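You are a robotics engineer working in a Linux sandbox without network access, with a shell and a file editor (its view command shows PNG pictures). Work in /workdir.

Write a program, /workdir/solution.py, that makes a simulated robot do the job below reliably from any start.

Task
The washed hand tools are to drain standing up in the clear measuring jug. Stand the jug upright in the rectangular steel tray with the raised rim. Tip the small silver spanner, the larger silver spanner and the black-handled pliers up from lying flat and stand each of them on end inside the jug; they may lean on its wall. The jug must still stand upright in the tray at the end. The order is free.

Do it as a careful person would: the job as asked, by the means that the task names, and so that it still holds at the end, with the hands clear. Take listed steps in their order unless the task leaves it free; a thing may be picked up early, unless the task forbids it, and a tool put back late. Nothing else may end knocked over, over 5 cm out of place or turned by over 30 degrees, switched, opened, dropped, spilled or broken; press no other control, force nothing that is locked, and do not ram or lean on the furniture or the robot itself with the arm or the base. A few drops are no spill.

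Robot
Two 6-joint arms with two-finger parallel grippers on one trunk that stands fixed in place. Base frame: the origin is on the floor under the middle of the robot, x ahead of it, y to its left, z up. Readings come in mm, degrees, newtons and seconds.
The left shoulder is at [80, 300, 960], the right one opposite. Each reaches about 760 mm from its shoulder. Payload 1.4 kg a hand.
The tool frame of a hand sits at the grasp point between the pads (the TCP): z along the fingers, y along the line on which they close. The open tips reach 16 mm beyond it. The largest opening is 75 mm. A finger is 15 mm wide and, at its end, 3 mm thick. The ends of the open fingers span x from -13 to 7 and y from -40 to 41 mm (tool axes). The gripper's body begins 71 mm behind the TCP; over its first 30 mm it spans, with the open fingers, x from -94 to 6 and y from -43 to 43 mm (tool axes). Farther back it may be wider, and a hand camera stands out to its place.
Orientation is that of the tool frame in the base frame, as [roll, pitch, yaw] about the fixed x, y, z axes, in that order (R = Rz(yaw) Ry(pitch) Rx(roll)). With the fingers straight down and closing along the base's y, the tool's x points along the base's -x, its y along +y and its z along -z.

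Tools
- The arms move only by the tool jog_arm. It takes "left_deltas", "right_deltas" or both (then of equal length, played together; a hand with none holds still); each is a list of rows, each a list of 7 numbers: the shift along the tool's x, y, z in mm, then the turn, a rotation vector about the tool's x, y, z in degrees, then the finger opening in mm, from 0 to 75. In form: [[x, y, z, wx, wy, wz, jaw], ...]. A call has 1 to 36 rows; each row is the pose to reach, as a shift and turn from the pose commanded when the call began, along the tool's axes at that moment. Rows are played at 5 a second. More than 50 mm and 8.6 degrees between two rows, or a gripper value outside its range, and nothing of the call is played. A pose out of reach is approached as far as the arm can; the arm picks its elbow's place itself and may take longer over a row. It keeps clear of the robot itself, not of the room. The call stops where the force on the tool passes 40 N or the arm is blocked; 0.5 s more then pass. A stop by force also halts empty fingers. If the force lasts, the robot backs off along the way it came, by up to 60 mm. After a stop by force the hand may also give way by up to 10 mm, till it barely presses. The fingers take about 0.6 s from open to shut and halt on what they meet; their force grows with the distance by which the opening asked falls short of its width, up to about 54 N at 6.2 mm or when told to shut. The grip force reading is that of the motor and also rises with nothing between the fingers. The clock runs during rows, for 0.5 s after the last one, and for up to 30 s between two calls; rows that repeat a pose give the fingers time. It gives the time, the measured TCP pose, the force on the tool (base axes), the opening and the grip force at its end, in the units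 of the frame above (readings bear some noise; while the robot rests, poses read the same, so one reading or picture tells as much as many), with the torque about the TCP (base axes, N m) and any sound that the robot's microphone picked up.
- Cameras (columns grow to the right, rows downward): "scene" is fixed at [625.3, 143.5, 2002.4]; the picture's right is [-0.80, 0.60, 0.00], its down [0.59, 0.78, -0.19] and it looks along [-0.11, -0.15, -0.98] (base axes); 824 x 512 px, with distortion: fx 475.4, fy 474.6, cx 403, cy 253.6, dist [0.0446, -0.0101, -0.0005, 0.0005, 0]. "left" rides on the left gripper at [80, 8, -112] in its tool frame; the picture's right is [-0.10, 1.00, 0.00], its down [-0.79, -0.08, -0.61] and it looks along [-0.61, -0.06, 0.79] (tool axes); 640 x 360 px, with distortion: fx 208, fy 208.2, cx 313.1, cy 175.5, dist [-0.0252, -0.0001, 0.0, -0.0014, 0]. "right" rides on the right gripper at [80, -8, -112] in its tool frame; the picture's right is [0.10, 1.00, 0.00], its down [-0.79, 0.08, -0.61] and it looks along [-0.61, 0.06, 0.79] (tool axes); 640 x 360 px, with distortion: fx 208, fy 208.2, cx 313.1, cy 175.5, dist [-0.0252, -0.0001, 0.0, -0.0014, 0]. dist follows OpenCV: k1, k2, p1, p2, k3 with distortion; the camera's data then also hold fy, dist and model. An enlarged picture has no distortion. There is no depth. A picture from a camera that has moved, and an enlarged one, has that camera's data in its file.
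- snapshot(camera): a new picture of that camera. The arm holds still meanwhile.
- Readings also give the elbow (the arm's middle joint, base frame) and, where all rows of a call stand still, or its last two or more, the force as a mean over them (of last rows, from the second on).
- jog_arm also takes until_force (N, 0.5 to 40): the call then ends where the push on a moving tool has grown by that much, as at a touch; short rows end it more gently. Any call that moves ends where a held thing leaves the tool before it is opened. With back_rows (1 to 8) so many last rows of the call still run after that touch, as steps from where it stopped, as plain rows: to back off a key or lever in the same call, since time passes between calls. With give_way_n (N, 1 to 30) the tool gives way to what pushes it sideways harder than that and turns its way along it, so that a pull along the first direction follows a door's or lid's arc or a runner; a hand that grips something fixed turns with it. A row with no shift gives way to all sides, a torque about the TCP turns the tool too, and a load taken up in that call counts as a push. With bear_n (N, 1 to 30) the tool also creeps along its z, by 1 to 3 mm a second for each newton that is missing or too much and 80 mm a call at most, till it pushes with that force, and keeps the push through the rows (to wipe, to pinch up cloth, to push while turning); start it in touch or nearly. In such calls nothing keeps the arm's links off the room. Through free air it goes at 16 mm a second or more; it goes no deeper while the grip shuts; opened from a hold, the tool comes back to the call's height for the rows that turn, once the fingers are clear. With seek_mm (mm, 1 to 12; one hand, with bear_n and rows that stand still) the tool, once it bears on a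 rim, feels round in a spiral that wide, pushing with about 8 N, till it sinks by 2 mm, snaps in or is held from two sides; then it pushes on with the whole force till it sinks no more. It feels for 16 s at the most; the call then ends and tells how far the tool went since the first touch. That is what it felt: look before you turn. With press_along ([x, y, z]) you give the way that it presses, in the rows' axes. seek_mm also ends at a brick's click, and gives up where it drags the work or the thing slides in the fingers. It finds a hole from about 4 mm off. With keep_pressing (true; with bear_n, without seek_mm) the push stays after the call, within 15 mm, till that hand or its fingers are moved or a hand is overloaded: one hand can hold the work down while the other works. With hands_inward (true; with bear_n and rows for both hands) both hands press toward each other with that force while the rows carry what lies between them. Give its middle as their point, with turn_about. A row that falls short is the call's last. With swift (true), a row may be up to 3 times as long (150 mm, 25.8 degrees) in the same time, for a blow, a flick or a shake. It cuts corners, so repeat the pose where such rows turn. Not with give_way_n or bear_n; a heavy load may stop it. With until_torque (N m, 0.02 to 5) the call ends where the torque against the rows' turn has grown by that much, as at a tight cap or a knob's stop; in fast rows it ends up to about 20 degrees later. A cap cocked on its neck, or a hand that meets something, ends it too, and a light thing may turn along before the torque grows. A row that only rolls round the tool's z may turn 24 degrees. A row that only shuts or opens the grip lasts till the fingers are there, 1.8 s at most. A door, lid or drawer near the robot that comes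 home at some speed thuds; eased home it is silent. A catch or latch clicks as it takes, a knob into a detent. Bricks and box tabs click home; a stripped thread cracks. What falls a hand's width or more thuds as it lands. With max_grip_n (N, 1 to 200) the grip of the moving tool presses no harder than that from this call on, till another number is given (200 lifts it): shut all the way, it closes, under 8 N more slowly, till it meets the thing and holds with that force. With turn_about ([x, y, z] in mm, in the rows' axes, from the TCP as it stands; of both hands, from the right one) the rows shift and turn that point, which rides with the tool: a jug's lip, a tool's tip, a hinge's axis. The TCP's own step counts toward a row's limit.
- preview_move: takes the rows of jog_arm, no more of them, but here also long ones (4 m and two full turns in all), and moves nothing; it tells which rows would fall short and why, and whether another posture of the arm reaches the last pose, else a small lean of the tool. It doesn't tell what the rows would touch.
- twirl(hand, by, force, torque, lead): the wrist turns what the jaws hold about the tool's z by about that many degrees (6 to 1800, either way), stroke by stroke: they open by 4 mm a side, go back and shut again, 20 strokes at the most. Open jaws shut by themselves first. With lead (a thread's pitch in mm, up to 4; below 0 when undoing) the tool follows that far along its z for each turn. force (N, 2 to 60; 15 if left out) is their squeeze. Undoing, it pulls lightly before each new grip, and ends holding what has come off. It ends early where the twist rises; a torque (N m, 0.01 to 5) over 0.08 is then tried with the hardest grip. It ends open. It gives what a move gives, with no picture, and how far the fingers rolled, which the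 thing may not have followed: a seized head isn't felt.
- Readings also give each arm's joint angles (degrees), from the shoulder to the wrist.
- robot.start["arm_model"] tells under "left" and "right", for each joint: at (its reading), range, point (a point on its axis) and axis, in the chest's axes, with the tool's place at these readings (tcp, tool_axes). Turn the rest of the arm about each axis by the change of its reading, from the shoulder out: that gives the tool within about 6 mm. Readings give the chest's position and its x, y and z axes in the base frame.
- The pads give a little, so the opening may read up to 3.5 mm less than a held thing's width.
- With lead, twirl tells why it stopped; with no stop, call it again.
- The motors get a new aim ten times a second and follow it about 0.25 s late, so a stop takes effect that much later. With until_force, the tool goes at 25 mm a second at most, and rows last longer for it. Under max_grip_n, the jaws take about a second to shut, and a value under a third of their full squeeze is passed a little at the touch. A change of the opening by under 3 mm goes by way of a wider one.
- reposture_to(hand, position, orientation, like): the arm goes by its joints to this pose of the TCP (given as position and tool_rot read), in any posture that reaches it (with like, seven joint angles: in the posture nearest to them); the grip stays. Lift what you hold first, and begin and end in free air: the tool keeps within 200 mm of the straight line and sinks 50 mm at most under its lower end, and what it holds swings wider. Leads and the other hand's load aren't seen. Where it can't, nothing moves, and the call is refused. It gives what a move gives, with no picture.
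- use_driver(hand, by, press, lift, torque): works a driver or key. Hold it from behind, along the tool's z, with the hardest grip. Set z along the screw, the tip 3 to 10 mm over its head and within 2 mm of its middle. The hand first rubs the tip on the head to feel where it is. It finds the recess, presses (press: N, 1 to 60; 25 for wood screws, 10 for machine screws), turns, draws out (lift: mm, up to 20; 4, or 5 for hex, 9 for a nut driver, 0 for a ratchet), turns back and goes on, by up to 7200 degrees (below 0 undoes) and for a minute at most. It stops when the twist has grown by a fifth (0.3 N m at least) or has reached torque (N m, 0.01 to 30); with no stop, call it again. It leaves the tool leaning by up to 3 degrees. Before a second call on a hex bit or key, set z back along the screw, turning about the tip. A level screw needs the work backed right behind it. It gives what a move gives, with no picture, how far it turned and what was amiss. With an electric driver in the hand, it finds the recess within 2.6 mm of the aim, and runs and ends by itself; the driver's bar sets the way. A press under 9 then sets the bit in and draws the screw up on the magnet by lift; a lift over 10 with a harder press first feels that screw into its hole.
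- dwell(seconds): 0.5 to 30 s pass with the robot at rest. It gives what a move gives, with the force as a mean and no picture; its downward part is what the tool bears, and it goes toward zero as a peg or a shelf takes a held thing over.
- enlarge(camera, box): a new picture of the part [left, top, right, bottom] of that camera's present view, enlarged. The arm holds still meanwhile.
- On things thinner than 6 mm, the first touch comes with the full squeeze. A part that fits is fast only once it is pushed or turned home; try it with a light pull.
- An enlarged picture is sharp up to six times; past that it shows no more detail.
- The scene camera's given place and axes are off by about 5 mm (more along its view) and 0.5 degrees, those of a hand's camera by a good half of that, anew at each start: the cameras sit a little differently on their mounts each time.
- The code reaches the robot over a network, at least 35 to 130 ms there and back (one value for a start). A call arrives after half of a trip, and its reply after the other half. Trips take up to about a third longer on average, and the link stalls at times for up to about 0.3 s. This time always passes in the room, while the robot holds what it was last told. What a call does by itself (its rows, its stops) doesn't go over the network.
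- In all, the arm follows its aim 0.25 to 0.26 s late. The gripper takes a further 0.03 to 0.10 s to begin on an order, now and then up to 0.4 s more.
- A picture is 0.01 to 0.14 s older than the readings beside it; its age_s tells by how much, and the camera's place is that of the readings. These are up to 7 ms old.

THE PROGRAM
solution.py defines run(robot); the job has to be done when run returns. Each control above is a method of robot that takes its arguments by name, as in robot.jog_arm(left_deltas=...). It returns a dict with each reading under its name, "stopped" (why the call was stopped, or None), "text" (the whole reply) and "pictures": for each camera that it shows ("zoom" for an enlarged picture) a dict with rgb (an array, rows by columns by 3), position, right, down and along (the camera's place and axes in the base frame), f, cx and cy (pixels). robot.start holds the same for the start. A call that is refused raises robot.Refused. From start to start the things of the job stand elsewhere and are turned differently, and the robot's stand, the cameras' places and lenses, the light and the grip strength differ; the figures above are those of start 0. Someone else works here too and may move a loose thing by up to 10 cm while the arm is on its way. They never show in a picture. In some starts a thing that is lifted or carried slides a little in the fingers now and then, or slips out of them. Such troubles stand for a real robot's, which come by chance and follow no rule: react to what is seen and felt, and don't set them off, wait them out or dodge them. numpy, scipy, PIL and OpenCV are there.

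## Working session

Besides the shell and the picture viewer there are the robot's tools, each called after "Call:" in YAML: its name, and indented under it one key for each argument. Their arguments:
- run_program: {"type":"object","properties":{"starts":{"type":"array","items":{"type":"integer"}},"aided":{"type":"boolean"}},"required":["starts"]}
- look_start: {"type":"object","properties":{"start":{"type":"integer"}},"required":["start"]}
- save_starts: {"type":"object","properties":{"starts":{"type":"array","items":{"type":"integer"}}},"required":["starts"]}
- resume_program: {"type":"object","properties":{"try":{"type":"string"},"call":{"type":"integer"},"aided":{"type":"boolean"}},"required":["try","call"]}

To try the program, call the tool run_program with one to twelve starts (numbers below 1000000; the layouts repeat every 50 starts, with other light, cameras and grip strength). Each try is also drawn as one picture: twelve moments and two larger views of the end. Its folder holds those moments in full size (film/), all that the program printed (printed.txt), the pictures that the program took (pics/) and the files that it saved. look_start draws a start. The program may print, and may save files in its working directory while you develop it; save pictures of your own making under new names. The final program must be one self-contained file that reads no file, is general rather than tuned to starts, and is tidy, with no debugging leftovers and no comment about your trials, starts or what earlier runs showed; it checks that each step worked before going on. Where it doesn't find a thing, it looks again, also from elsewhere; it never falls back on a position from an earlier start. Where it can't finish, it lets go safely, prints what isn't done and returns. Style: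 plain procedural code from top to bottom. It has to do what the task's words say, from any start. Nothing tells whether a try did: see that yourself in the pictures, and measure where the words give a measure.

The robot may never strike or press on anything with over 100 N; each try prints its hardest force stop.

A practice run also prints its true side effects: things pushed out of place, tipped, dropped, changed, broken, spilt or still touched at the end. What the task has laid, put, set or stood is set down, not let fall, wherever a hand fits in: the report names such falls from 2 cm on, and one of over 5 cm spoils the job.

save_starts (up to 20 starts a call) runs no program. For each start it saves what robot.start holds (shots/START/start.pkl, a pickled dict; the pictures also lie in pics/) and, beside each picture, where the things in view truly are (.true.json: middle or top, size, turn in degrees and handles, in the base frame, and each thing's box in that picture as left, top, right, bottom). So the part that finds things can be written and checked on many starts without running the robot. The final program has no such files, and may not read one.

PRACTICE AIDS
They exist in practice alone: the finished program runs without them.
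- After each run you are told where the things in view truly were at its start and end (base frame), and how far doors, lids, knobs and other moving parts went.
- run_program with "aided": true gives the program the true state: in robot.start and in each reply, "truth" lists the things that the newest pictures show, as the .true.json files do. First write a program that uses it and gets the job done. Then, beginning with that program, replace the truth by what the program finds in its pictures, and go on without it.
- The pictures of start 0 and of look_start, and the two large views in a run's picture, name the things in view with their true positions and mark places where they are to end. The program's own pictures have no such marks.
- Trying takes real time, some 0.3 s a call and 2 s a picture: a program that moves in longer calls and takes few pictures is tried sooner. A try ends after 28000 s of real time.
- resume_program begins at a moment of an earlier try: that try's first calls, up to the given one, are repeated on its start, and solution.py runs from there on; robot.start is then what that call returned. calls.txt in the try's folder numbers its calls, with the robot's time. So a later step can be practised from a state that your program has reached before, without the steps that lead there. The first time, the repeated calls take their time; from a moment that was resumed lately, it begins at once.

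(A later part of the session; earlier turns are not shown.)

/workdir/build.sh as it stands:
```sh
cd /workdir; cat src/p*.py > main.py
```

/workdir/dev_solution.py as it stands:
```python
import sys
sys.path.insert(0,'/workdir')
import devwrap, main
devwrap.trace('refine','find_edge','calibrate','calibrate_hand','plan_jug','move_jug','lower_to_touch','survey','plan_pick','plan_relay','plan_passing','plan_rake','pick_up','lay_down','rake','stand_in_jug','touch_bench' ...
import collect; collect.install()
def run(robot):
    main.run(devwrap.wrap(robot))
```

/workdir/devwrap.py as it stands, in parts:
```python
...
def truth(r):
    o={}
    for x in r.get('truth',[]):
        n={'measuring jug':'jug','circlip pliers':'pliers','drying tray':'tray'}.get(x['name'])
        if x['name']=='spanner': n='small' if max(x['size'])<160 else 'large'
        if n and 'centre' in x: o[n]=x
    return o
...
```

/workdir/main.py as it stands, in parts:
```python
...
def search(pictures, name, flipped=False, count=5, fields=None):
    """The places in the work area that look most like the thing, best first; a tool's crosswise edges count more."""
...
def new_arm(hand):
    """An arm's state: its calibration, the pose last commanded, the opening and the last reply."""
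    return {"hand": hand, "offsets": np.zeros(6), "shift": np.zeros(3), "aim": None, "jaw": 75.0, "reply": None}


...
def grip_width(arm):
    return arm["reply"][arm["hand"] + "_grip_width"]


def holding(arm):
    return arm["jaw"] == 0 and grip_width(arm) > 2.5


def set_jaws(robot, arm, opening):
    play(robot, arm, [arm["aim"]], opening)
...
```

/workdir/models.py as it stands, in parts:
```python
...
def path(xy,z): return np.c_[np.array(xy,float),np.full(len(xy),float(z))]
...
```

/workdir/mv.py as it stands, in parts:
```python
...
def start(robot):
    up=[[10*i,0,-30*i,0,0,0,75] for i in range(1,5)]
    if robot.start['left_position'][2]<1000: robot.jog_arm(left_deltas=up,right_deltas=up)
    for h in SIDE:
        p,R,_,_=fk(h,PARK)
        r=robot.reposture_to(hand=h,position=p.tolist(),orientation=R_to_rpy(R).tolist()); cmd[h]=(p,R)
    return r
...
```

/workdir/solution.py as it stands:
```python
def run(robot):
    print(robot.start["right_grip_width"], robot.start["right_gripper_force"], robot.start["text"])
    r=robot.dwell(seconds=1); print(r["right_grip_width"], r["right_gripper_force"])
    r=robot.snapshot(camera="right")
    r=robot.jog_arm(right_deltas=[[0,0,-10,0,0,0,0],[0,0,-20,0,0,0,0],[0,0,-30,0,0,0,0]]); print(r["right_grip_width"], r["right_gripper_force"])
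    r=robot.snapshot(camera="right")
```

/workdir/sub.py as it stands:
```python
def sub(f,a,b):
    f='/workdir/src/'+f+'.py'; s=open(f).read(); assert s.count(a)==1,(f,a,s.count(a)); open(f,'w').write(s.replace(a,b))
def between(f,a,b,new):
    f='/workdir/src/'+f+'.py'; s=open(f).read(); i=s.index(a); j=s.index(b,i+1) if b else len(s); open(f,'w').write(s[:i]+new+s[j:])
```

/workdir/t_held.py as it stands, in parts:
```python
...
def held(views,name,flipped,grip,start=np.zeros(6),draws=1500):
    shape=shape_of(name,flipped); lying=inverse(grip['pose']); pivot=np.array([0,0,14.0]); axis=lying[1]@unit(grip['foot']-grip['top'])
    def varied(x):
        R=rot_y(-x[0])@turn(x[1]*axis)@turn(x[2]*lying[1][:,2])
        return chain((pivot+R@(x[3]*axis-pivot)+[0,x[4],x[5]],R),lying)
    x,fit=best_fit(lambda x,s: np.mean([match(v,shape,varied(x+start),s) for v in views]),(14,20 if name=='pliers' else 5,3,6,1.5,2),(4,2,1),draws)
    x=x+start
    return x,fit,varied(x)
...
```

```bash
cd /workdir; python - <<'E'
import glob,re,collections, numpy as np
em=collections.defaultdict(list); held=collections.defaultdict(list)
for f in sorted(glob.glob('runs/0*/log.txt')):
    L=open(f).read().split('\n')
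    for i,l in enumerate(L):
        m=re.search(r' ([lr]) n\d+ .* w([\d.-]+)/0 g([\d.]+)',l)
        if m:
            w,g=float(m[2]),float(m[3]); k=(f.split('/')[1],m[1])
            if w<0.35: em[k].append((w,g))
            elif w<2.9: print(k,l[:12],w,g)
            else: held[k].append((w,g))
print()
E_=np.array([x for v in em.values() for x in v]); H=np.array([x for v in held.values() for x in v])
print('empty force',np.percentile(E_[:,1],[0,1,5,50,95,99,100])); print('held force',np.percentile(H[:,1],[0,0.1,1,5,50,95,99,100]))
for k in list(em)[:60]:
    if k in held: print(k, np.round(np.median(em[k],0),1), np.round(np.max(em[k],0),1), np.round(np.percentile(np.array(held[k])[:,1],[1,50]),1))
E
```

```text
('016_start12', 'r')   #335 t458. 1.6 56.2
('016_start12', 'r')   #389 t520. 2.1 56.1
('022_start12', 'l')   #393 t545. 2.3 56.4
('027_start10', 'l')   #434 t657. 0.4 37.8
('027_start10', 'l')   #436 t658. 0.4 38.1
('029_start66', 'r')   #53 t89.1  2.5 59.8
('029_start66', 'r')   #67 t113.0 2.7 60.7
('029_start66', 'r')   #68 t113.9 2.7 60.6
('029_start66', 'r')   #69 t119.1 2.6 59.9
('029_start66', 'r')   #71 t121.6 2.6 60.8
('029_start66', 'r')   #72 t122.4 2.6 59.8
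('029_start66', 'r')   #73 t123.1 2.6 59.5
('029_start66', 'r')   #74 t123.9 2.6 59.9
('029_start66', 'r')   #75 t124.7 2.6 59.6
('029_start66', 'l')   #170 t261. 0.6 44.8
('029_start66', 'l')   #172 t267. 0.6 45.2
('029_start66', 'l')   #173 t270. 0.6 44.6
('034_start29', 'r')   #52 t91.8  2.0 56.0
('046_start12', 'r')   #54 t96.7  1.9 55.8
('049_start12', 'r')   #52 t91.1  2.7 56.0
('049_start12', 'r')   #53 t92.9  2.7 55.9
('049_start12', 'r')   #54 t98.7  2.3 55.4

empty force [31.2   31.8   37.1   42.7   44.885 45.7   46.3  ]
held force [ 0.1 45.6 50.9 51.9 54.9 60.1 60.4 61.2]
('012_start10', 'l') [ 0.  39.8] [ 0.1 40.1] [51.3 52.1]
('012_start16', 'l') [ 0. 46.] [ 0.2 46.3] [59.5 60. ]
('015_start19', 'l') [ 0.  41.5] [ 0. 42.] [53.4 54. ]
('015_start9', 'l') [ 0.3 41.8] [ 0.3 42.5] [58.3 58.9]
('016_start12', 'l') [ 0.  43.1] [ 0.1 43.3] [55.2 56. ]
('016_start8', 'l') [ 0.2 40.8] [ 0.2 41.4] [52.5 53. ]
('022_start0', 'l') [ 0.2 37.2] [ 0.2 37.4] [53.4 54. ]
('022_start12', 'l') [ 0.  42.7] [ 0.  43.7] [55.3 56. ]
('025_start0', 'r') [ 0.  41.7] [ 0.  41.7] [53. 54.]
('025_start12', 'l') [ 0.  42.8] [ 0. 43.] [55.4 56. ]
('025_start62', 'r') [ 0.  43.7] [ 0.  43.7] [55.6 56.1]
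('025_start7', 'l') [ 0.  40.6] [ 0. 41.] [52.4 53. ]
('027_start10', 'l') [ 0.  39.9] [ 0.2 40.5] [51.4 52.1]
('027_start50', 'l') [ 0.  40.8] [ 0.  40.9] [53.3 54. ]
('027_start53', 'l') [ 0.  31.9] [ 0.  32.4] [55.3 56. ]
('027_start57', 'l') [ 0.2 37.8] [ 0.2 38.1] [52.3 53. ]
('028_start103', 'l') [ 0.  43.1] [ 0. 44.] [55.4 56. ]
('028_start58', 'l') [ 0.  36.2] [ 0.2 39.6] [52.4 53. ]
('028_start59', 'l') [ 0.2 41. ] [ 0.2 42.1] [58.4 59.1]
('028_start60', 'l') [ 0.  37.5] [ 0.  38.1] [51.5 52.1]
('028_start64', 'l') [ 0.  45.7] [ 0.  45.9] [59.5 60.1]
('028_start69', 'l') [ 0.3 41.5] [ 0.3 42.2] [45. 54.]
('029_start103', 'l') [ 0.  43.1] [ 0.  43.5] [55.5 56. ]
('029_start110', 'l') [ 0.  38.3] [ 0. 39.] [51.3 52.1]
('029_start119', 'l') [ 0.2 41.7] [ 0.2 42.1] [53.3 54.1]
('029_start153', 'l') [ 0.3 43. ] [ 0.3 43.6] [55.2 56. ]
('029_start68', 'l') [ 0.1 40.8] [ 0.1 40.8] [52.4 53.1]
('032_start111', 'r') [ 0.  40.9] [ 0.  40.9] [54.5 55. ]
('032_start20', 'l') [ 0.1 41.3] [ 0.1 41.3] [52.4 53.1]
('032_start71', 'l') [ 0.  39.2] [ 0.1 39.5] [50.5 51.1]
('034_start27', 'r') [ 0.  40.6] [ 0.  40.6] [52.4 52.8]
('034_start29', 'l') [ 0.  41.9] [ 0.  42.8] [55.2 56. ]
('038_start29', 'l') [ 0.2 43.1] [ 0.2 43.6] [55.4 56. ]
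('040_start73', 'r') [ 0.  39.1] [ 0.  39.1] [54.6 55.1]
('040_start76', 'l') [ 0.  42.2] [ 0.1 42.9] [54.2 55. ]
('040_start77', 'l') [ 0.  40.7] [ 0.  40.7] [52.4 53. ]
('040_start78', 'l') [ 0.  45.8] [ 0.  45.8] [59.4 60. ]
('043_start204', 'l') [ 0.2 41.8] [ 0.3 42.6] [53.4 54. ]
('043_start208', 'l') [ 0.  40.9] [ 0.  41.4] [52.4 53. ]
('043_start209', 'l') [ 0.  44.7] [ 0.  45.7] [58.3 59.1]
('043_start218', 'r') [ 0.1 40.9] [ 0.1 40.9] [52.7 53. ]
('045_start209', 'l') [ 0.  45.3] [ 0.  45.7] [58.3 59. ]
('045_start259', 'l') [ 0.  44.2] [ 0.2 46.3] [58.5 59. ]
('045_start32', 'l') [ 0.  41.5] [ 0.  42.1] [53.5 54. ]
('045_start33', 'l') [ 0.  40.2] [ 0.  40.3] [51.5 52. ]
('046_start12', 'l') [ 0.  42.2] [ 0.  43.7] [55.2 56.1]
('046_start33', 'l') [ 0.  40.5] [ 0.  40.7] [51.4 52. ]
('046_start62', 'l') [ 0.  42.9] [ 0.  43.1] [55.4 56. ]
('049_start318', 'l') [ 0.  41.2] [ 0.  41.2] [52.2 52.9]
('049_start322', 'l') [ 0.1 41.5] [ 0.1 41.6] [53.3 54. ]
('049_start326', 'l') [ 0.  38.2] [ 0. 39.] [54.3 55.1]
('049_start331', 'l') [ 0.2 39.1] [ 0.2 39.7] [50.3 51. ]
('050_start424', 'l') [ 0.  44.2] [ 0.  44.6] [57.4 58.1]
('050_start434', 'l') [ 0.  44.2] [ 0.  44.4] [57.6 58. ]
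```

```bash
cd /workdir; python - <<'E'
from sub import *
sub('p4','''def holding(arm):
    return arm["jaw"] == 0 and grip_width(arm) > 2.5
''','''def holding(arm):
    """Whether the shut fingers have something between them; on a thin wall they barely stay apart, but press harder."""
    squeeze = arm["reply"][arm["hand"] + "_gripper_force"]
    return arm["jaw"] == 0 and grip_width(arm) > (0.4 if squeeze > 49 else 1.5)
''')
E
sh build.sh; awk 'length>120' main.py; cp dev_solution.py solution.py; cat hi.py
```

```text
import sys,re
# hi.py run : high level trace
for run in sys.argv[1:]:
    print('==',run); n=0; last=''
    for l in open(f'runs/{run}/log.txt').read().split('\n'):
        m=re.match(r'  #(\d+)',l)
        if m:
            n=int(m.group(1))
            if 'enlarge' in l: last=l
            if 'stopped' in l: print(n,l[l.index('stopped'):][:90])
            continue
        k=l.split('(')[0].split(' ')[0]
        if k in('refine','survey','lower_to_touch','touch_bench','calibrate_hand','plan_jug','look_around','find_edge','','best_find','carry_jug'): continue
        if l.split('->')[-1].strip().startswith('None') and k not in('put_in_jug','rake','lay_down','move_jug'): continue
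        l=re.sub(r'\[\d+\.\ds\]','',l); l=re.sub(r'\[ +','[',l); l=re.sub(' +',' ',l).replace(' spanner','').replace('left ','').replace('flipped:False,','').replace('flipped:True,','F,')
        if k in('put_in_jug','rake','lay_down','move_jug','stand_in_jug','pick_up','lower_into_jug','change_in_jug'): l=k+' ->'+l.split('->')[1]
        if k=='seen_from_hand': l=re.sub(r',fit:.*?\}','',l).replace('seen_from_hand','hover')
        print(n,l[:130])
    print(' '.join(w for w in last.split()[3:] if not w.startswith('tray')))
```

Call:
run_program:
  starts: [36,38,35,37]
  aided: true

```text
start 36: the program ran to its end; ended at 260 s after 192 calls; force stops 0; side effects: oil jug tipped; picture: runs/054_start36/film.png
truly, at the start (base frame, mm): measuring jug middle [507.0, -307.0, 972.0], turned -56.0 degrees; drying tray top [496.0, -2.0, 901.0], turned 38.0 degrees; spanner middle [445.0, 434.0, 903.0], turned 129.0 degrees; oil jug top [499.0, -295.0, 904.0], turned -56.0 degrees; spanner middle [516.0, 253.0, 904.0], turned 71.0 degrees; circlip pliers middle [600.0, 350.0, 905.0], turned -90.0 degrees; pliers handle middle [570.0, 369.0, 906.0], turned to -0.0 degrees (shut 0.0, open 14.0); steel tongs middle [516.0, -636.0, 908.0], turned -90.0 degrees; spanners drawer middle [560.0, -300.0, 740.0], slid to 0.0 (shut 0.0, open 400.0); drying tray middle [496.0, -2.0, 909.0], turned 38.0 degrees; bearings drawer middle [560.0, -300.0, 624.0], slid to 0.0 (shut 0.0, open 400.0); steel parts dish middle [730.0, -480.0, 921.0], turned -90.0 degrees
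truly, at the end (base frame, mm): measuring jug middle [597.0, -214.0, 948.0], turned -42.0 degrees; drying tray top [496.0, -2.0, 901.0], turned 38.0 degrees; spanner middle [445.0, 434.0, 903.0], turned 129.0 degrees; oil jug top [539.0, -254.0, 950.0], turned -42.0 degrees; spanner middle [516.0, 253.0, 904.0], turned 71.0 degrees; circlip pliers middle [600.0, 350.0, 905.0], turned -90.0 degrees; steel tongs middle [516.0, -636.0, 908.0], turned -90.0 degrees; inspection cover middle [500.0, 760.0, 904.0], turned -90.0 degrees
truly, parts that move: pliers handle turns from 0 (shut) to 14 (open) degrees: -0 at the start, -0 to -0 on the way, -0 at the end; spanners drawer slides from 0 (shut) to 400 (open) mm: 0 at the start, 0 to 0 on the way, 0 at the end; bearings drawer slides from 0 (shut) to 400 (open) mm: 0 at the start, 0 to 0 on the way, 0 at the end; bolted input shaft turns from 0 (shut) to 360 (open) degrees: 0 at the start, 0 to 0 on the way, 0 at the end; heater dial turns from 0 (shut) to 90 (open) degrees: 0 at the start, 0 to 0 on the way, 0 at the end
Looking again: the jug slipped out of the fingers.
Looking again: the jug or the tray is not seen or is out of reach.
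Looking again: the jug or the tray is not seen or is out of reach.
Not done: standing the jug in the tray.
Not done: standing the small spanner in the jug.
Not done: standing the large spanner in the jug.
Not done: standing the pliers in the jug.

start 38: the program ran to its end; ended at 415 s after 266 calls; force stops 0; side effects: none; picture: runs/054_start38/film.png
truly, at the start (base frame, mm): measuring jug middle [566.0, -268.0, 972.0], turned 107.0 degrees; drying tray top [493.0, 59.0, 901.0], turned 9.0 degrees; spanner middle [417.0, 309.0, 903.0], turned -127.0 degrees; oil jug top [570.0, -282.0, 904.0], turned 107.0 degrees; spanner middle [519.0, 293.0, 904.0], turned -93.0 degrees; circlip pliers middle [611.0, 338.0, 905.0], turned 78.0 degrees; spanners drawer middle [560.0, -350.0, 740.0], slid to 0.0 (shut 0.0, open 400.0); drying tray middle [493.0, 59.0, 909.0], turned 9.0 degrees; pliers handle middle [637.0, 314.0, 906.0], turned to -0.0 degrees (shut 0.0, open 14.0); bearings drawer middle [560.0, -350.0, 624.0], slid to 0.0 (shut 0.0, open 400.0); steel tongs middle [516.0, -686.0, 908.0], turned -90.0 degrees
truly, at the end (base frame, mm): measuring jug middle [510.0, 70.0, 976.0], turned 70.0 degrees; drying tray top [493.0, 59.0, 901.0], turned 9.0 degrees; spanner middle [531.0, 51.0, 975.0], turned -41.0 degrees; oil jug top [505.0, 56.0, 908.0], turned 70.0 degrees; spanner middle [498.0, 15.0, 990.0], turned 61.0 degrees; circlip pliers middle [529.0, 42.0, 996.0], turned -175.0 degrees; inspection cover middle [500.0, 710.0, 904.0], turned -90.0 degrees; steel tongs middle [516.0, -686.0, 908.0], turned -90.0 degrees
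truly, parts that move: spanners drawer slides from 0 (shut) to 400 (open) mm: 0 at the start, 0 to 0 on the way, 0 at the end; pliers handle turns from 0 (shut) to 14 (open) degrees: -0 at the start, -0 to -0 on the way, -0 at the end; bearings drawer slides from 0 (shut) to 400 (open) mm: 0 at the start, 0 to 0 on the way, 0 at the end; bolted input shaft turns from 0 (shut) to 360 (open) degrees: 0 at the start, 0 to 0 on the way, 0 at the end; bolt shank slides from 0 (shut) to 42 (open) mm: 0 at the start, 0 to 0 on the way, 0 at the end; inner mounting bolt turns from 0 (shut) to 14283 (open) degrees: 0 at the start, 0 to 0 on the way, 0 at the end; bolt shank slides from 0 (shut) to 63 (open) mm: 0 at the start, 0 to 0 on the way, 0 at the end
The jug stands in the tray with all three tools in it.

start 35: the program ran to its end; ended at 1128 s after 877 calls; force stops 0; side effects: none; picture: runs/054_start35/film.png
truly, at the start (base frame, mm): measuring jug middle [557.0, -274.0, 972.0], turned -39.0 degrees; drying tray top [512.0, 13.0, 901.0], turned -93.0 degrees; spanner middle [390.0, 276.0, 903.0], turned 110.0 degrees; oil jug top [546.0, -265.0, 904.0], turned -39.0 degrees; spanner middle [480.0, 300.0, 904.0], turned -90.0 degrees; circlip pliers middle [576.0, 283.0, 905.0], turned 80.0 degrees; pliers handle middle [602.0, 259.0, 906.0], turned to -0.0 degrees (shut 0.0, open 14.0); steel tongs middle [466.0, -686.0, 908.0], turned -90.0 degrees; drying tray middle [512.0, 13.0, 909.0], turned -93.0 degrees; spanners drawer middle [510.0, -350.0, 740.0], slid to 0.0 (shut 0.0, open 400.0)
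truly, at the end (base frame, mm): measuring jug middle [522.0, 11.0, 976.0], turned -43.0 degrees; drying tray top [512.0, 13.0, 901.0], turned -93.0 degrees; spanner middle [514.0, 28.0, 962.0], turned 129.0 degrees; oil jug top [511.0, 21.0, 908.0], turned -43.0 degrees; spanner middle [528.0, -14.0, 993.0], turned -61.0 degrees; circlip pliers middle [502.0, -1.0, 992.0], turned 168.0 degrees; steel tongs middle [466.0, -686.0, 908.0], turned -90.0 degrees; inspection cover middle [450.0, 710.0, 904.0], turned -90.0 degrees
truly, parts that move: pliers handle turns from 0 (shut) to 14 (open) degrees: -0 at the start, -0 to 7 on the way, 0.3 at the end; spanners drawer slides from 0 (shut) to 400 (open) mm: 0 at the start, 0 to 0 on the way, 0 at the end; bolted input shaft turns from 0 (shut) to 360 (open) degrees: 0 at the start, 0 to 0 on the way, 0 at the end; bolt shank slides from 0 (shut) to 63 (open) mm: 0 at the start, 0 to 0 on the way, 0 at the end; inner mounting bolt turns from 0 (shut) to 14283 (open) degrees: 0 at the start, 0 to 0 on the way, 0 at the end; bolt shank slides from 0 (shut) to 42 (open) mm: 0 at the start, 0 to 0 on the way, 0 at the end; outer mounting bolt turns from 0 (shut) to 9474 (open) degrees: 0 at the start, 0 to 0 on the way, 0 at the end
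Looking again: the jug is no longer where it was seen.
Looking again: the jug is no longer where it was seen.
Looking again: the jug is no longer where it was seen.
Looking again: the jug is no longer where it was seen.
Looking again: the jug is no longer where it was seen.
Looking again: the jug is no longer where it was seen.
The jug stands in the tray with all three tools in it.

start 37: the program ran to its end; ended at 560 s after 388 calls; force stops 0; side effects: none; picture: runs/054_start37/film.png
truly, at the start (base frame, mm): measuring jug middle [600.0, -168.0, 972.0], turned -52.0 degrees; drying tray top [495.0, 199.0, 901.0], turned 19.0 degrees; spanner middle [428.0, 517.0, 903.0], turned 161.0 degrees; oil jug top [591.0, -156.0, 904.0], turned -52.0 degrees; spanner middle [470.0, 383.0, 904.0], turned 166.0 degrees; circlip pliers middle [612.0, 470.0, 905.0], turned -7.0 degrees; drying tray middle [495.0, 199.0, 909.0], turned 19.0 degrees; spanners drawer middle [560.0, -250.0, 740.0], slid to 0.0 (shut 0.0, open 400.0); steel tongs middle [516.0, -586.0, 908.0], turned -90.0 degrees; pliers handle middle [590.0, 442.0, 906.0], turned to -0.0 degrees (shut 0.0, open 14.0); bearings drawer middle [560.0, -250.0, 624.0], slid to 0.0 (shut 0.0, open 400.0); neutral switch middle [739.0, 204.0, 910.0], turned -135.0 degrees; steel parts dish middle [730.0, -430.0, 921.0], turned -90.0 degrees; washer middle [740.0, 162.0, 901.0], turned -90.0 degrees
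truly, at the end (base frame, mm): measuring jug middle [504.0, 175.0, 976.0], turned -19.0 degrees; drying tray top [495.0, 199.0, 901.0], turned 19.0 degrees; spanner middle [515.0, 189.0, 974.0], turned 34.0 degrees; spanner middle [498.0, 184.0, 982.0], turned -25.0 degrees; circlip pliers middle [494.0, 170.0, 990.0], turned -150.0 degrees; steel tongs middle [516.0, -586.0, 908.0], turned -90.0 degrees
truly, parts that move: spanners drawer slides from 0 (shut) to 400 (open) mm: 0 at the start, 0 to 0 on the way, 0 at the end; pliers handle turns from 0 (shut) to 14 (open) degrees: -0 at the start, -0 to 2.8 on the way, 1.7 at the end; bearings drawer slides from 0 (shut) to 400 (open) mm: 0 at the start, 0 to 0 on the way, 0 at the end; bolted input shaft turns from 0 (shut) to 360 (open) degrees: 0 at the start, 0 to 0 on the way, 0 at the end; bolt shank slides from 0 (shut) to 63 (open) mm: 0 at the start, 0 to 0 on the way, 0 at the end; heater dial turns from 0 (shut) to 90 (open) degrees: 0 at the start, 0 to 0 on the way, 0 at the end; inner mounting bolt turns from 0 (shut) to 14283 (open) degrees: 0 at the start, 0 to 0 on the way, 0 at the end
Looking again: the jug is no longer where it was seen.
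Looking again: the pliers did not show under the hand.
The jug stands in the tray with all three tools in it.
```

```bash
cd /workdir; grep -n "plan_jug" runs/054_start36/log.txt | head -2; awk '/plan_jug/{p=1} p{print} /move_jug/{exit}' runs/054_start36/log.txt | cut -c1-260; python hi.py 054_start35 | grep -n "still_there\|put_in\|stand_in\|lay_down" | cut -c1-150
```

```text
75:plan_jug(right) -> (([ 28.1 -49.6 140. ],.),[501.8  0.7 313.9]) [0.5s]
plan_jug(right) -> (([ 28.1 -49.6 140. ],.),[501.8  0.7 313.9]) [0.5s]
  #46 t83.7 r n18 err [-1.6 -0.4 4.4] [ 0.1 -0.5 0.1] at [ 477.7 -345.5 1109.5] F[-0.2, 0.1, 1.2] w50.2/50 g0.0 
  #47 enlarge scene jug[507,-307,972]y-56t0z900 small[445,434,903]y129t1z899 large[516,253,904]y71t1z898 pliers[600,350,905]y-90t0z898 tray[496,-2,909]y38t0z900
refine(pic jug [ 504.6 -293.8 303.9]) -> (0.68,[ 504.6 -293.7 304. ]) [0.0s]
still_there(right jug) -> True [0.1s]
  #48 t86.6 r n10 err [ 0.5 -0.3 -2.1] [0.2 0.7 0. ] at [ 480. -344.8 1037.5] F[4.0, 0.4, 2.5] w50.2/50 g0.0 
  #49 t87.8 r n1 err [ 0.6 -0.6 -1.9] [0.1 0.6 0. ] at [ 480.2 -345.1 1038. ] F[3.1, 0.1, 2.0] w2.2/0 g53.0 
  #50 t90.2 r n9 err [-5.7 0. -8.8] [0.2 2. 0. ] at [ 473.2 -344.9 1070.7] F[-7.4, 0.0, -9.0] w2.4/0 g52.8 
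  #51 t91.1 r n1 err [-5.9 -0.2 -8.3] [ 0.1 1.9 -0.1] at [ 473.1 -344.9 1078.8] F[-4.0, 0.4, -5.6] w2.4/0 g53.8 
  #52 t94.2 r n21 err [ -5.8 -143.6  -1.2] [ 0.  0.7 -5. ] at [ 482.3 -196.8 1086.3] F[2.6, 2.3, 2.7] w0.1/0 g38.2 stopped in row 13 (right hand): the held thing left the tool; the commanded pose is now the measured one
carry_jug(right ([ 28.1 -49.6 140. ],.) [501.8  0.7 313.9]) -> the jug slipped out of the fingers [0.0s]
  #53 t95.2 r n1 err [-0.1 0.4 0.3] [0.1 0. 0. ] at [ 482.3 -196.8 1086.3] F[1.7, 0.6, 1.3] w30.1/30 g0.1 
  #54 t97.9 r n10 err [-1.6 -0.8 2.8] [ 0.2 -0.4 0.1] at [ 481.3 -197.8 1153.5] F[-3.5, -1.1, -4.5] w30.1/30 g0.0 
move_jug(right ([ 28.1 -49.6 140. ],.) [501.8  0.7 313.9]) -> the jug slipped out of the fingers [0.1s]
4:45 still_there(right jug) -> False 
6:59 still_there(right jug) -> True 
7:65 still_there(right tray) -> True 
12:143 still_there(jug) -> False 
13:157 lay_down -> None 
14:157 stand_in_jug -> the jug is no longer where it was seen 
15:179 put_in_jug -> the jug is no longer where it was seen 
19:245 still_there(jug) -> False 
20:259 lay_down -> None 
21:259 stand_in_jug -> the jug is no longer where it was seen 
22:281 put_in_jug -> the jug is no longer where it was seen 
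26:347 still_there(jug) -> False 
27:361 lay_down -> None 
28:361 stand_in_jug -> the jug is no longer where it was seen 
29:383 put_in_jug -> the jug is no longer where it was seen 
33:449 still_there(jug) -> True 
37:487 put_in_jug -> None 
41:546 still_there(jug) -> True 
45:585 put_in_jug -> None 
49:622 still_there(jug) -> False 
50:636 lay_down -> None 
51:636 stand_in_jug -> the jug is no longer where it was seen 
52:654 put_in_jug -> the jug is no longer where it was seen 
56:690 still_there(jug) -> True 
58:693 still_there(jug) -> False 
59:706 lay_down -> None 
60:706 stand_in_jug -> the jug is no longer where it was seen 
61:723 put_in_jug -> the jug is no longer where it was seen 
64:764 lay_down -> None 
68:801 still_there(jug) -> True 
72:840 put_in_jug -> None 
```

View /workdir/runs/054_start36/film.png

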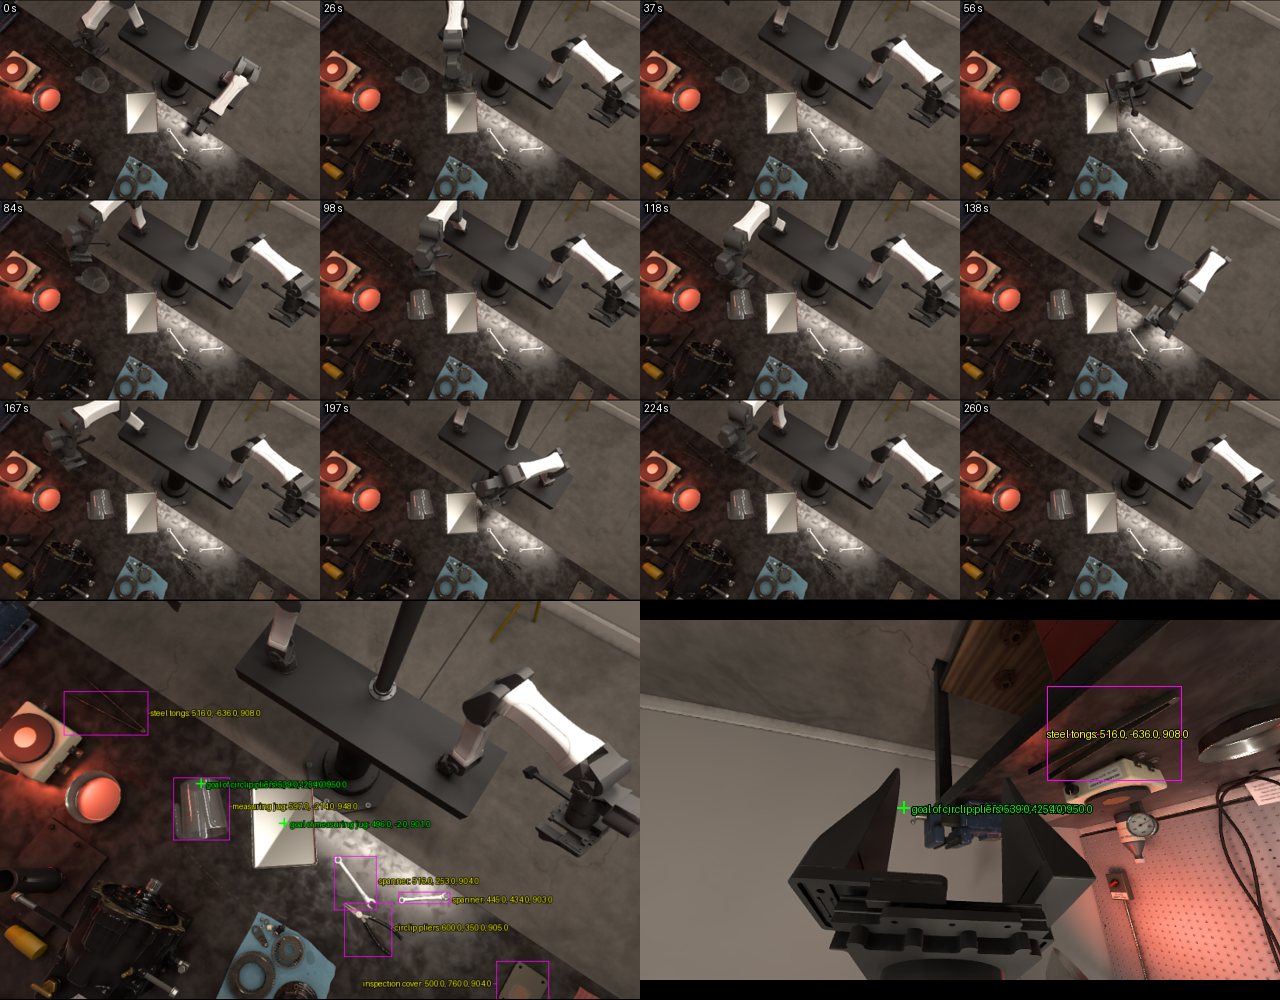

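```bash
cd /workdir; cat collect.py | head -40; cat > exp_carry.py <<'E'
import sys
sys.path.insert(0,'/workdir')
import numpy as np, main, devwrap
from main import *
def run(robot):
    arm=new_arm('right'); arm['reply']=robot.start
    R=Rotation.from_euler('xyz',robot.start['right_tool_rot'],degrees=True).as_matrix()
    def show(tag):
        r=robot.enlarge(camera='scene',box=[100,100,500,350])
        j=devwrap.truth(r).get('jug'); 
        print(tag,r['clock'],r['right_position'],r['right_grip_width'],r['right_gripper_force'],j and (j['centre'],j['tilt'],j['yaw'],j['foot_top_z']))
    show('start')
    for i in range(9):
        d=R.T@np.array([0,15.,0])
        r=robot.jog_arm(right_deltas=[[*(d*k),0,0,0,0] for k in (0.4,1,1.6,2)])
        show(str(r['stopped']))
        if r['stopped']: break
E
cp exp_carry.py solution.py
```

```text
"""dev: logs and saves the side views"""
import pickle, numpy as np, main, devwrap
from main import *
def install(save=True):
    f=main.hanging_grip; h=main.put_in_jug; sw=main.start_watching; ch=main.clear_hands; S={'n':0}; D={}
    def slim(p): return {k:v for k,v in p.items() if k!='edges'}
    def f2(empty,picture,arm,name,thing,grip):
        fit,seen=f(empty,picture,arm,name,thing,grip); T=devwrap.truth(S['r'].last).get(name.split()[0]); H=hand_pose(arm)
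        P0,P=chain(H,inverse(grip['pose'])),chain(H,inverse(seen['pose'])); tilt=lambda P: np.degrees(np.arccos(P[1][2,2]))
        c=[0,(18 if name=='pliers' else 0)*(-1 if thing['flipped'] else 1),4]
        devwrap.log(f"SIDE {name.split()[0]} fit {fit:.2f} turn {turn_vector(seen['pose'][1].T@grip['pose'][1])} foot moved {np.linalg.norm(foot_in_hand(seen)-foot_in_hand(grip)):.0f} tilt plan {tilt(P0):.0f} est {tilt(P):.0f} true {T and T['tilt']}",T and (np.array(T['centre'])-apply(P,c)))
        D.setdefault('tops',[]).append(dict(empty=slim(empty),picture=slim(picture),arm={k:arm[k] for k in('hand','offsets','shift','jaw')}|{'reply':{k:v for k,v in arm['reply'].items() if k not in('pictures','truth')}},name=name,thing=dict(thing),grip=grip,truth=T))
        return fit,seen
    def sw2(*a):
        r=S['w']=sw(*a); devwrap.log('WATCH',r and hand_pose(r['arm'])[0]); return r
    def h2(robot,world,arm,name,grip):
        D.clear(); S['r']=robot; j=world['things']['jug']['place'].copy()
        D.update(name=name,jug=j,thing=dict(world['things'][name]),tray=world['things']['tray']['place'].copy(),scene_before=slim(zoom(robot,world,on_bench(j)[0],600)))
        r=h(robot,world,arm,name,grip); D['result']=r; D['scene_after']=slim(zoom(robot,world,on_bench(j)[0],600)); D['truth_after']=devwrap.truth(robot.last)
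        S['n']+=1
        if save and (r or S['n']<2): pickle.dump(D,open(f"side{S['n']}.pkl",'wb'))
        return r
    main.hanging_grip=f2; main.put_in_jug=h2; main.start_watching=sw2
```

Call:
resume_program:
  try: "054_start36"
  call: 51
  aided: true

```text
start 36: the program crashed; ended at 91 s after 1 calls; force stops 0; side effects: oil jug is still touched; picture: runs/055_start36/film.png
truly, at the start (base frame, mm): measuring jug middle [507.0, -307.0, 972.0], turned -56.0 degrees; drying tray top [496.0, -2.0, 901.0], turned 38.0 degrees; spanner middle [445.0, 434.0, 903.0], turned 129.0 degrees; oil jug top [499.0, -295.0, 904.0], turned -56.0 degrees; spanner middle [516.0, 253.0, 904.0], turned 71.0 degrees; circlip pliers middle [600.0, 350.0, 905.0], turned -90.0 degrees; pliers handle middle [570.0, 369.0, 906.0], turned to -0.0 degrees (shut 0.0, open 14.0); steel tongs middle [516.0, -636.0, 908.0], turned -90.0 degrees; spanners drawer middle [560.0, -300.0, 740.0], slid to 0.0 (shut 0.0, open 400.0); drying tray middle [496.0, -2.0, 909.0], turned 38.0 degrees; bearings drawer middle [560.0, -300.0, 624.0], slid to 0.0 (shut 0.0, open 400.0); steel parts dish middle [730.0, -480.0, 921.0], turned -90.0 degrees
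truly, at the end (base frame, mm): measuring jug middle [497.0, -316.0, 1013.0], turned -60.0 degrees; drying tray top [496.0, -2.0, 901.0], turned 38.0 degrees; spanner middle [445.0, 434.0, 903.0], turned 129.0 degrees; oil jug top [488.0, -302.0, 945.0], turned -60.0 degrees; spanner middle [516.0, 253.0, 904.0], turned 71.0 degrees; circlip pliers middle [600.0, 350.0, 905.0], turned -90.0 degrees; steel tongs middle [516.0, -636.0, 908.0], turned -90.0 degrees; steel parts dish middle [730.0, -480.0, 921.0], turned -90.0 degrees; spanners drawer middle [560.0, -300.0, 740.0], slid to 0.0 (shut 0.0, open 400.0); bolted input shaft middle [785.0, -134.0, 1112.0], turned to 0.0 degrees (shut 0.0, open 360.0); drying tray middle [496.0, -2.0, 909.0], turned 38.0 degrees
truly, parts that move: pliers handle turns from 0 (shut) to 14 (open) degrees: -0 at the start, -0 to -0 on the way, -0 at the end; spanners drawer slides from 0 (shut) to 400 (open) mm: 0 at the start, 0 to 0 on the way, 0 at the end; bearings drawer slides from 0 (shut) to 400 (open) mm: 0 at the start, 0 to 0 on the way, 0 at the end; bolted input shaft turns from 0 (shut) to 360 (open) degrees: 0 at the start, 0 to 0 on the way, 0 at the end
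Traceback (most recent call last):
  File "solution.py", line 12, in run
    show('start')
    ~~~~^^^^^^^^^
  File "solution.py", line 11, in show
    print(tag,r['clock'],r['right_position'],r['right_grip_width'],r['right_gripper_force'],j and (j['centre'],j['tilt'],j['yaw'],j['foot_top_z']))
              ~^^^^^^^^^
KeyError: 'clock'
```

```bash
cd /workdir; cat > exp_carry.py <<'E'
import sys
sys.path.insert(0,'/workdir')
import numpy as np, main, devwrap
from main import *
def run(robot):
    R=Rotation.from_euler('xyz',robot.start['right_tool_rot'],degrees=True).as_matrix()
    def show(r):
        j=devwrap.truth(robot.enlarge(camera='scene',box=[100,100,500,350])).get('jug')
        robot.snapshot(camera='right')
        print(r.get('stopped'),r['clock'],r['right_position'],r['right_grip_width'],r['right_gripper_force'],j and (j['centre'],j['tilt'],j['yaw'],j['foot_top_z']))
    show(robot.start)
    for i in range(9):
        d=R.T@np.array([0,15.,0])
        r=robot.jog_arm(right_deltas=[[*map(float,d*k),0,0,0,0] for k in (0.4,1,1.6,2)])
        show(r)
        if r['stopped']: break
E
cp exp_carry.py solution.py
```

```text
(no output)
```

Call:
resume_program:
  try: "054_start36"
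  call: 51
  aided: true

```text
start 36: the program ran to its end; ended at 107 s after 29 calls; force stops 0; side effects: oil jug is still touched; picture: runs/056_start36/film.png
truly, at the start (base frame, mm): measuring jug middle [507.0, -307.0, 972.0], turned -56.0 degrees; drying tray top [496.0, -2.0, 901.0], turned 38.0 degrees; spanner middle [445.0, 434.0, 903.0], turned 129.0 degrees; oil jug top [499.0, -295.0, 904.0], turned -56.0 degrees; spanner middle [516.0, 253.0, 904.0], turned 71.0 degrees; circlip pliers middle [600.0, 350.0, 905.0], turned -90.0 degrees; pliers handle middle [570.0, 369.0, 906.0], turned to -0.0 degrees (shut 0.0, open 14.0); steel tongs middle [516.0, -636.0, 908.0], turned -90.0 degrees; spanners drawer middle [560.0, -300.0, 740.0], slid to 0.0 (shut 0.0, open 400.0); drying tray middle [496.0, -2.0, 909.0], turned 38.0 degrees; bearings drawer middle [560.0, -300.0, 624.0], slid to 0.0 (shut 0.0, open 400.0); steel parts dish middle [730.0, -480.0, 921.0], turned -90.0 degrees
truly, at the end (base frame, mm): measuring jug middle [489.0, -53.0, 992.0], turned -60.0 degrees; drying tray top [496.0, -2.0, 901.0], turned 38.0 degrees; spanner middle [445.0, 434.0, 903.0], turned 129.0 degrees; oil jug top [474.0, -45.0, 925.0], turned -60.0 degrees; spanner middle [516.0, 253.0, 904.0], turned 71.0 degrees; circlip pliers middle [600.0, 350.0, 905.0], turned -90.0 degrees; drying tray middle [496.0, -2.0, 909.0], turned 38.0 degrees; bolted input shaft middle [785.0, -134.0, 1112.0], turned to 0.0 degrees (shut 0.0, open 360.0); washer middle [740.0, 112.0, 901.0], turned -90.0 degrees; breather middle [742.0, 133.0, 907.0], turned 37.0 degrees; neutral switch middle [739.0, 154.0, 910.0], turned -135.0 degrees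; shift arm middle [780.0, 121.0, 908.0], turned -109.0 degrees
truly, parts that move: pliers handle turns from 0 (shut) to 14 (open) degrees: -0 at the start, -0 to -0 on the way, -0 at the end; spanners drawer slides from 0 (shut) to 400 (open) mm: 0 at the start, 0 to 0 on the way, 0 at the end; bearings drawer slides from 0 (shut) to 400 (open) mm: 0 at the start, 0 to 0 on the way, 0 at the end; bolted input shaft turns from 0 (shut) to 360 (open) degrees: 0 at the start, 0 to 0 on the way, 0 at the end
None 91.1 [463.6, -353.1, 1089.3] 2.5 52.9 ([497.0, -315.0, 1013.0], 1, -60.0, [938.0, 1088.0])
None 92.8 [463.6, -324.2, 1088.8] 2.5 52.5 ([496.0, -287.0, 1011.0], 2, -60.0, [936.0, 1087.0])
None 94.5 [463.9, -294.1, 1088.3] 2.5 53.0 ([496.0, -257.0, 1010.0], 2, -60.0, [934.0, 1086.0])
None 96.3 [465.2, -263.9, 1089.2] 2.0 52.7 ([493.0, -228.0, 997.0], 5, -59.0, [918.0, 1075.0])
None 98.0 [464.6, -235.3, 1088.1] 2.0 53.6 ([492.0, -200.0, 995.0], 6, -59.0, [916.0, 1074.0])
None 99.7 [464.6, -205.0, 1089.3] 2.0 52.5 ([491.0, -170.0, 995.0], 6, -59.0, [916.0, 1074.0])
None 101.5 [465.4, -175.7, 1090.5] 2.0 53.4 ([492.0, -142.0, 995.0], 6, -60.0, [916.0, 1074.0])
None 103.2 [465.4, -145.6, 1091.7] 2.0 53.3 ([491.0, -112.0, 995.0], 7, -60.0, [916.0, 1074.0])
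None 104.9 [466.4, -115.3, 1090.8] 2.0 52.9 ([491.0, -83.0, 993.0], 7, -60.0, [914.0, 1073.0])
None 106.6 [465.1, -84.4, 1091.3] 2.0 53.0 ([489.0, -53.0, 993.0], 8, -60.0, [912.0, 1073.0])
```

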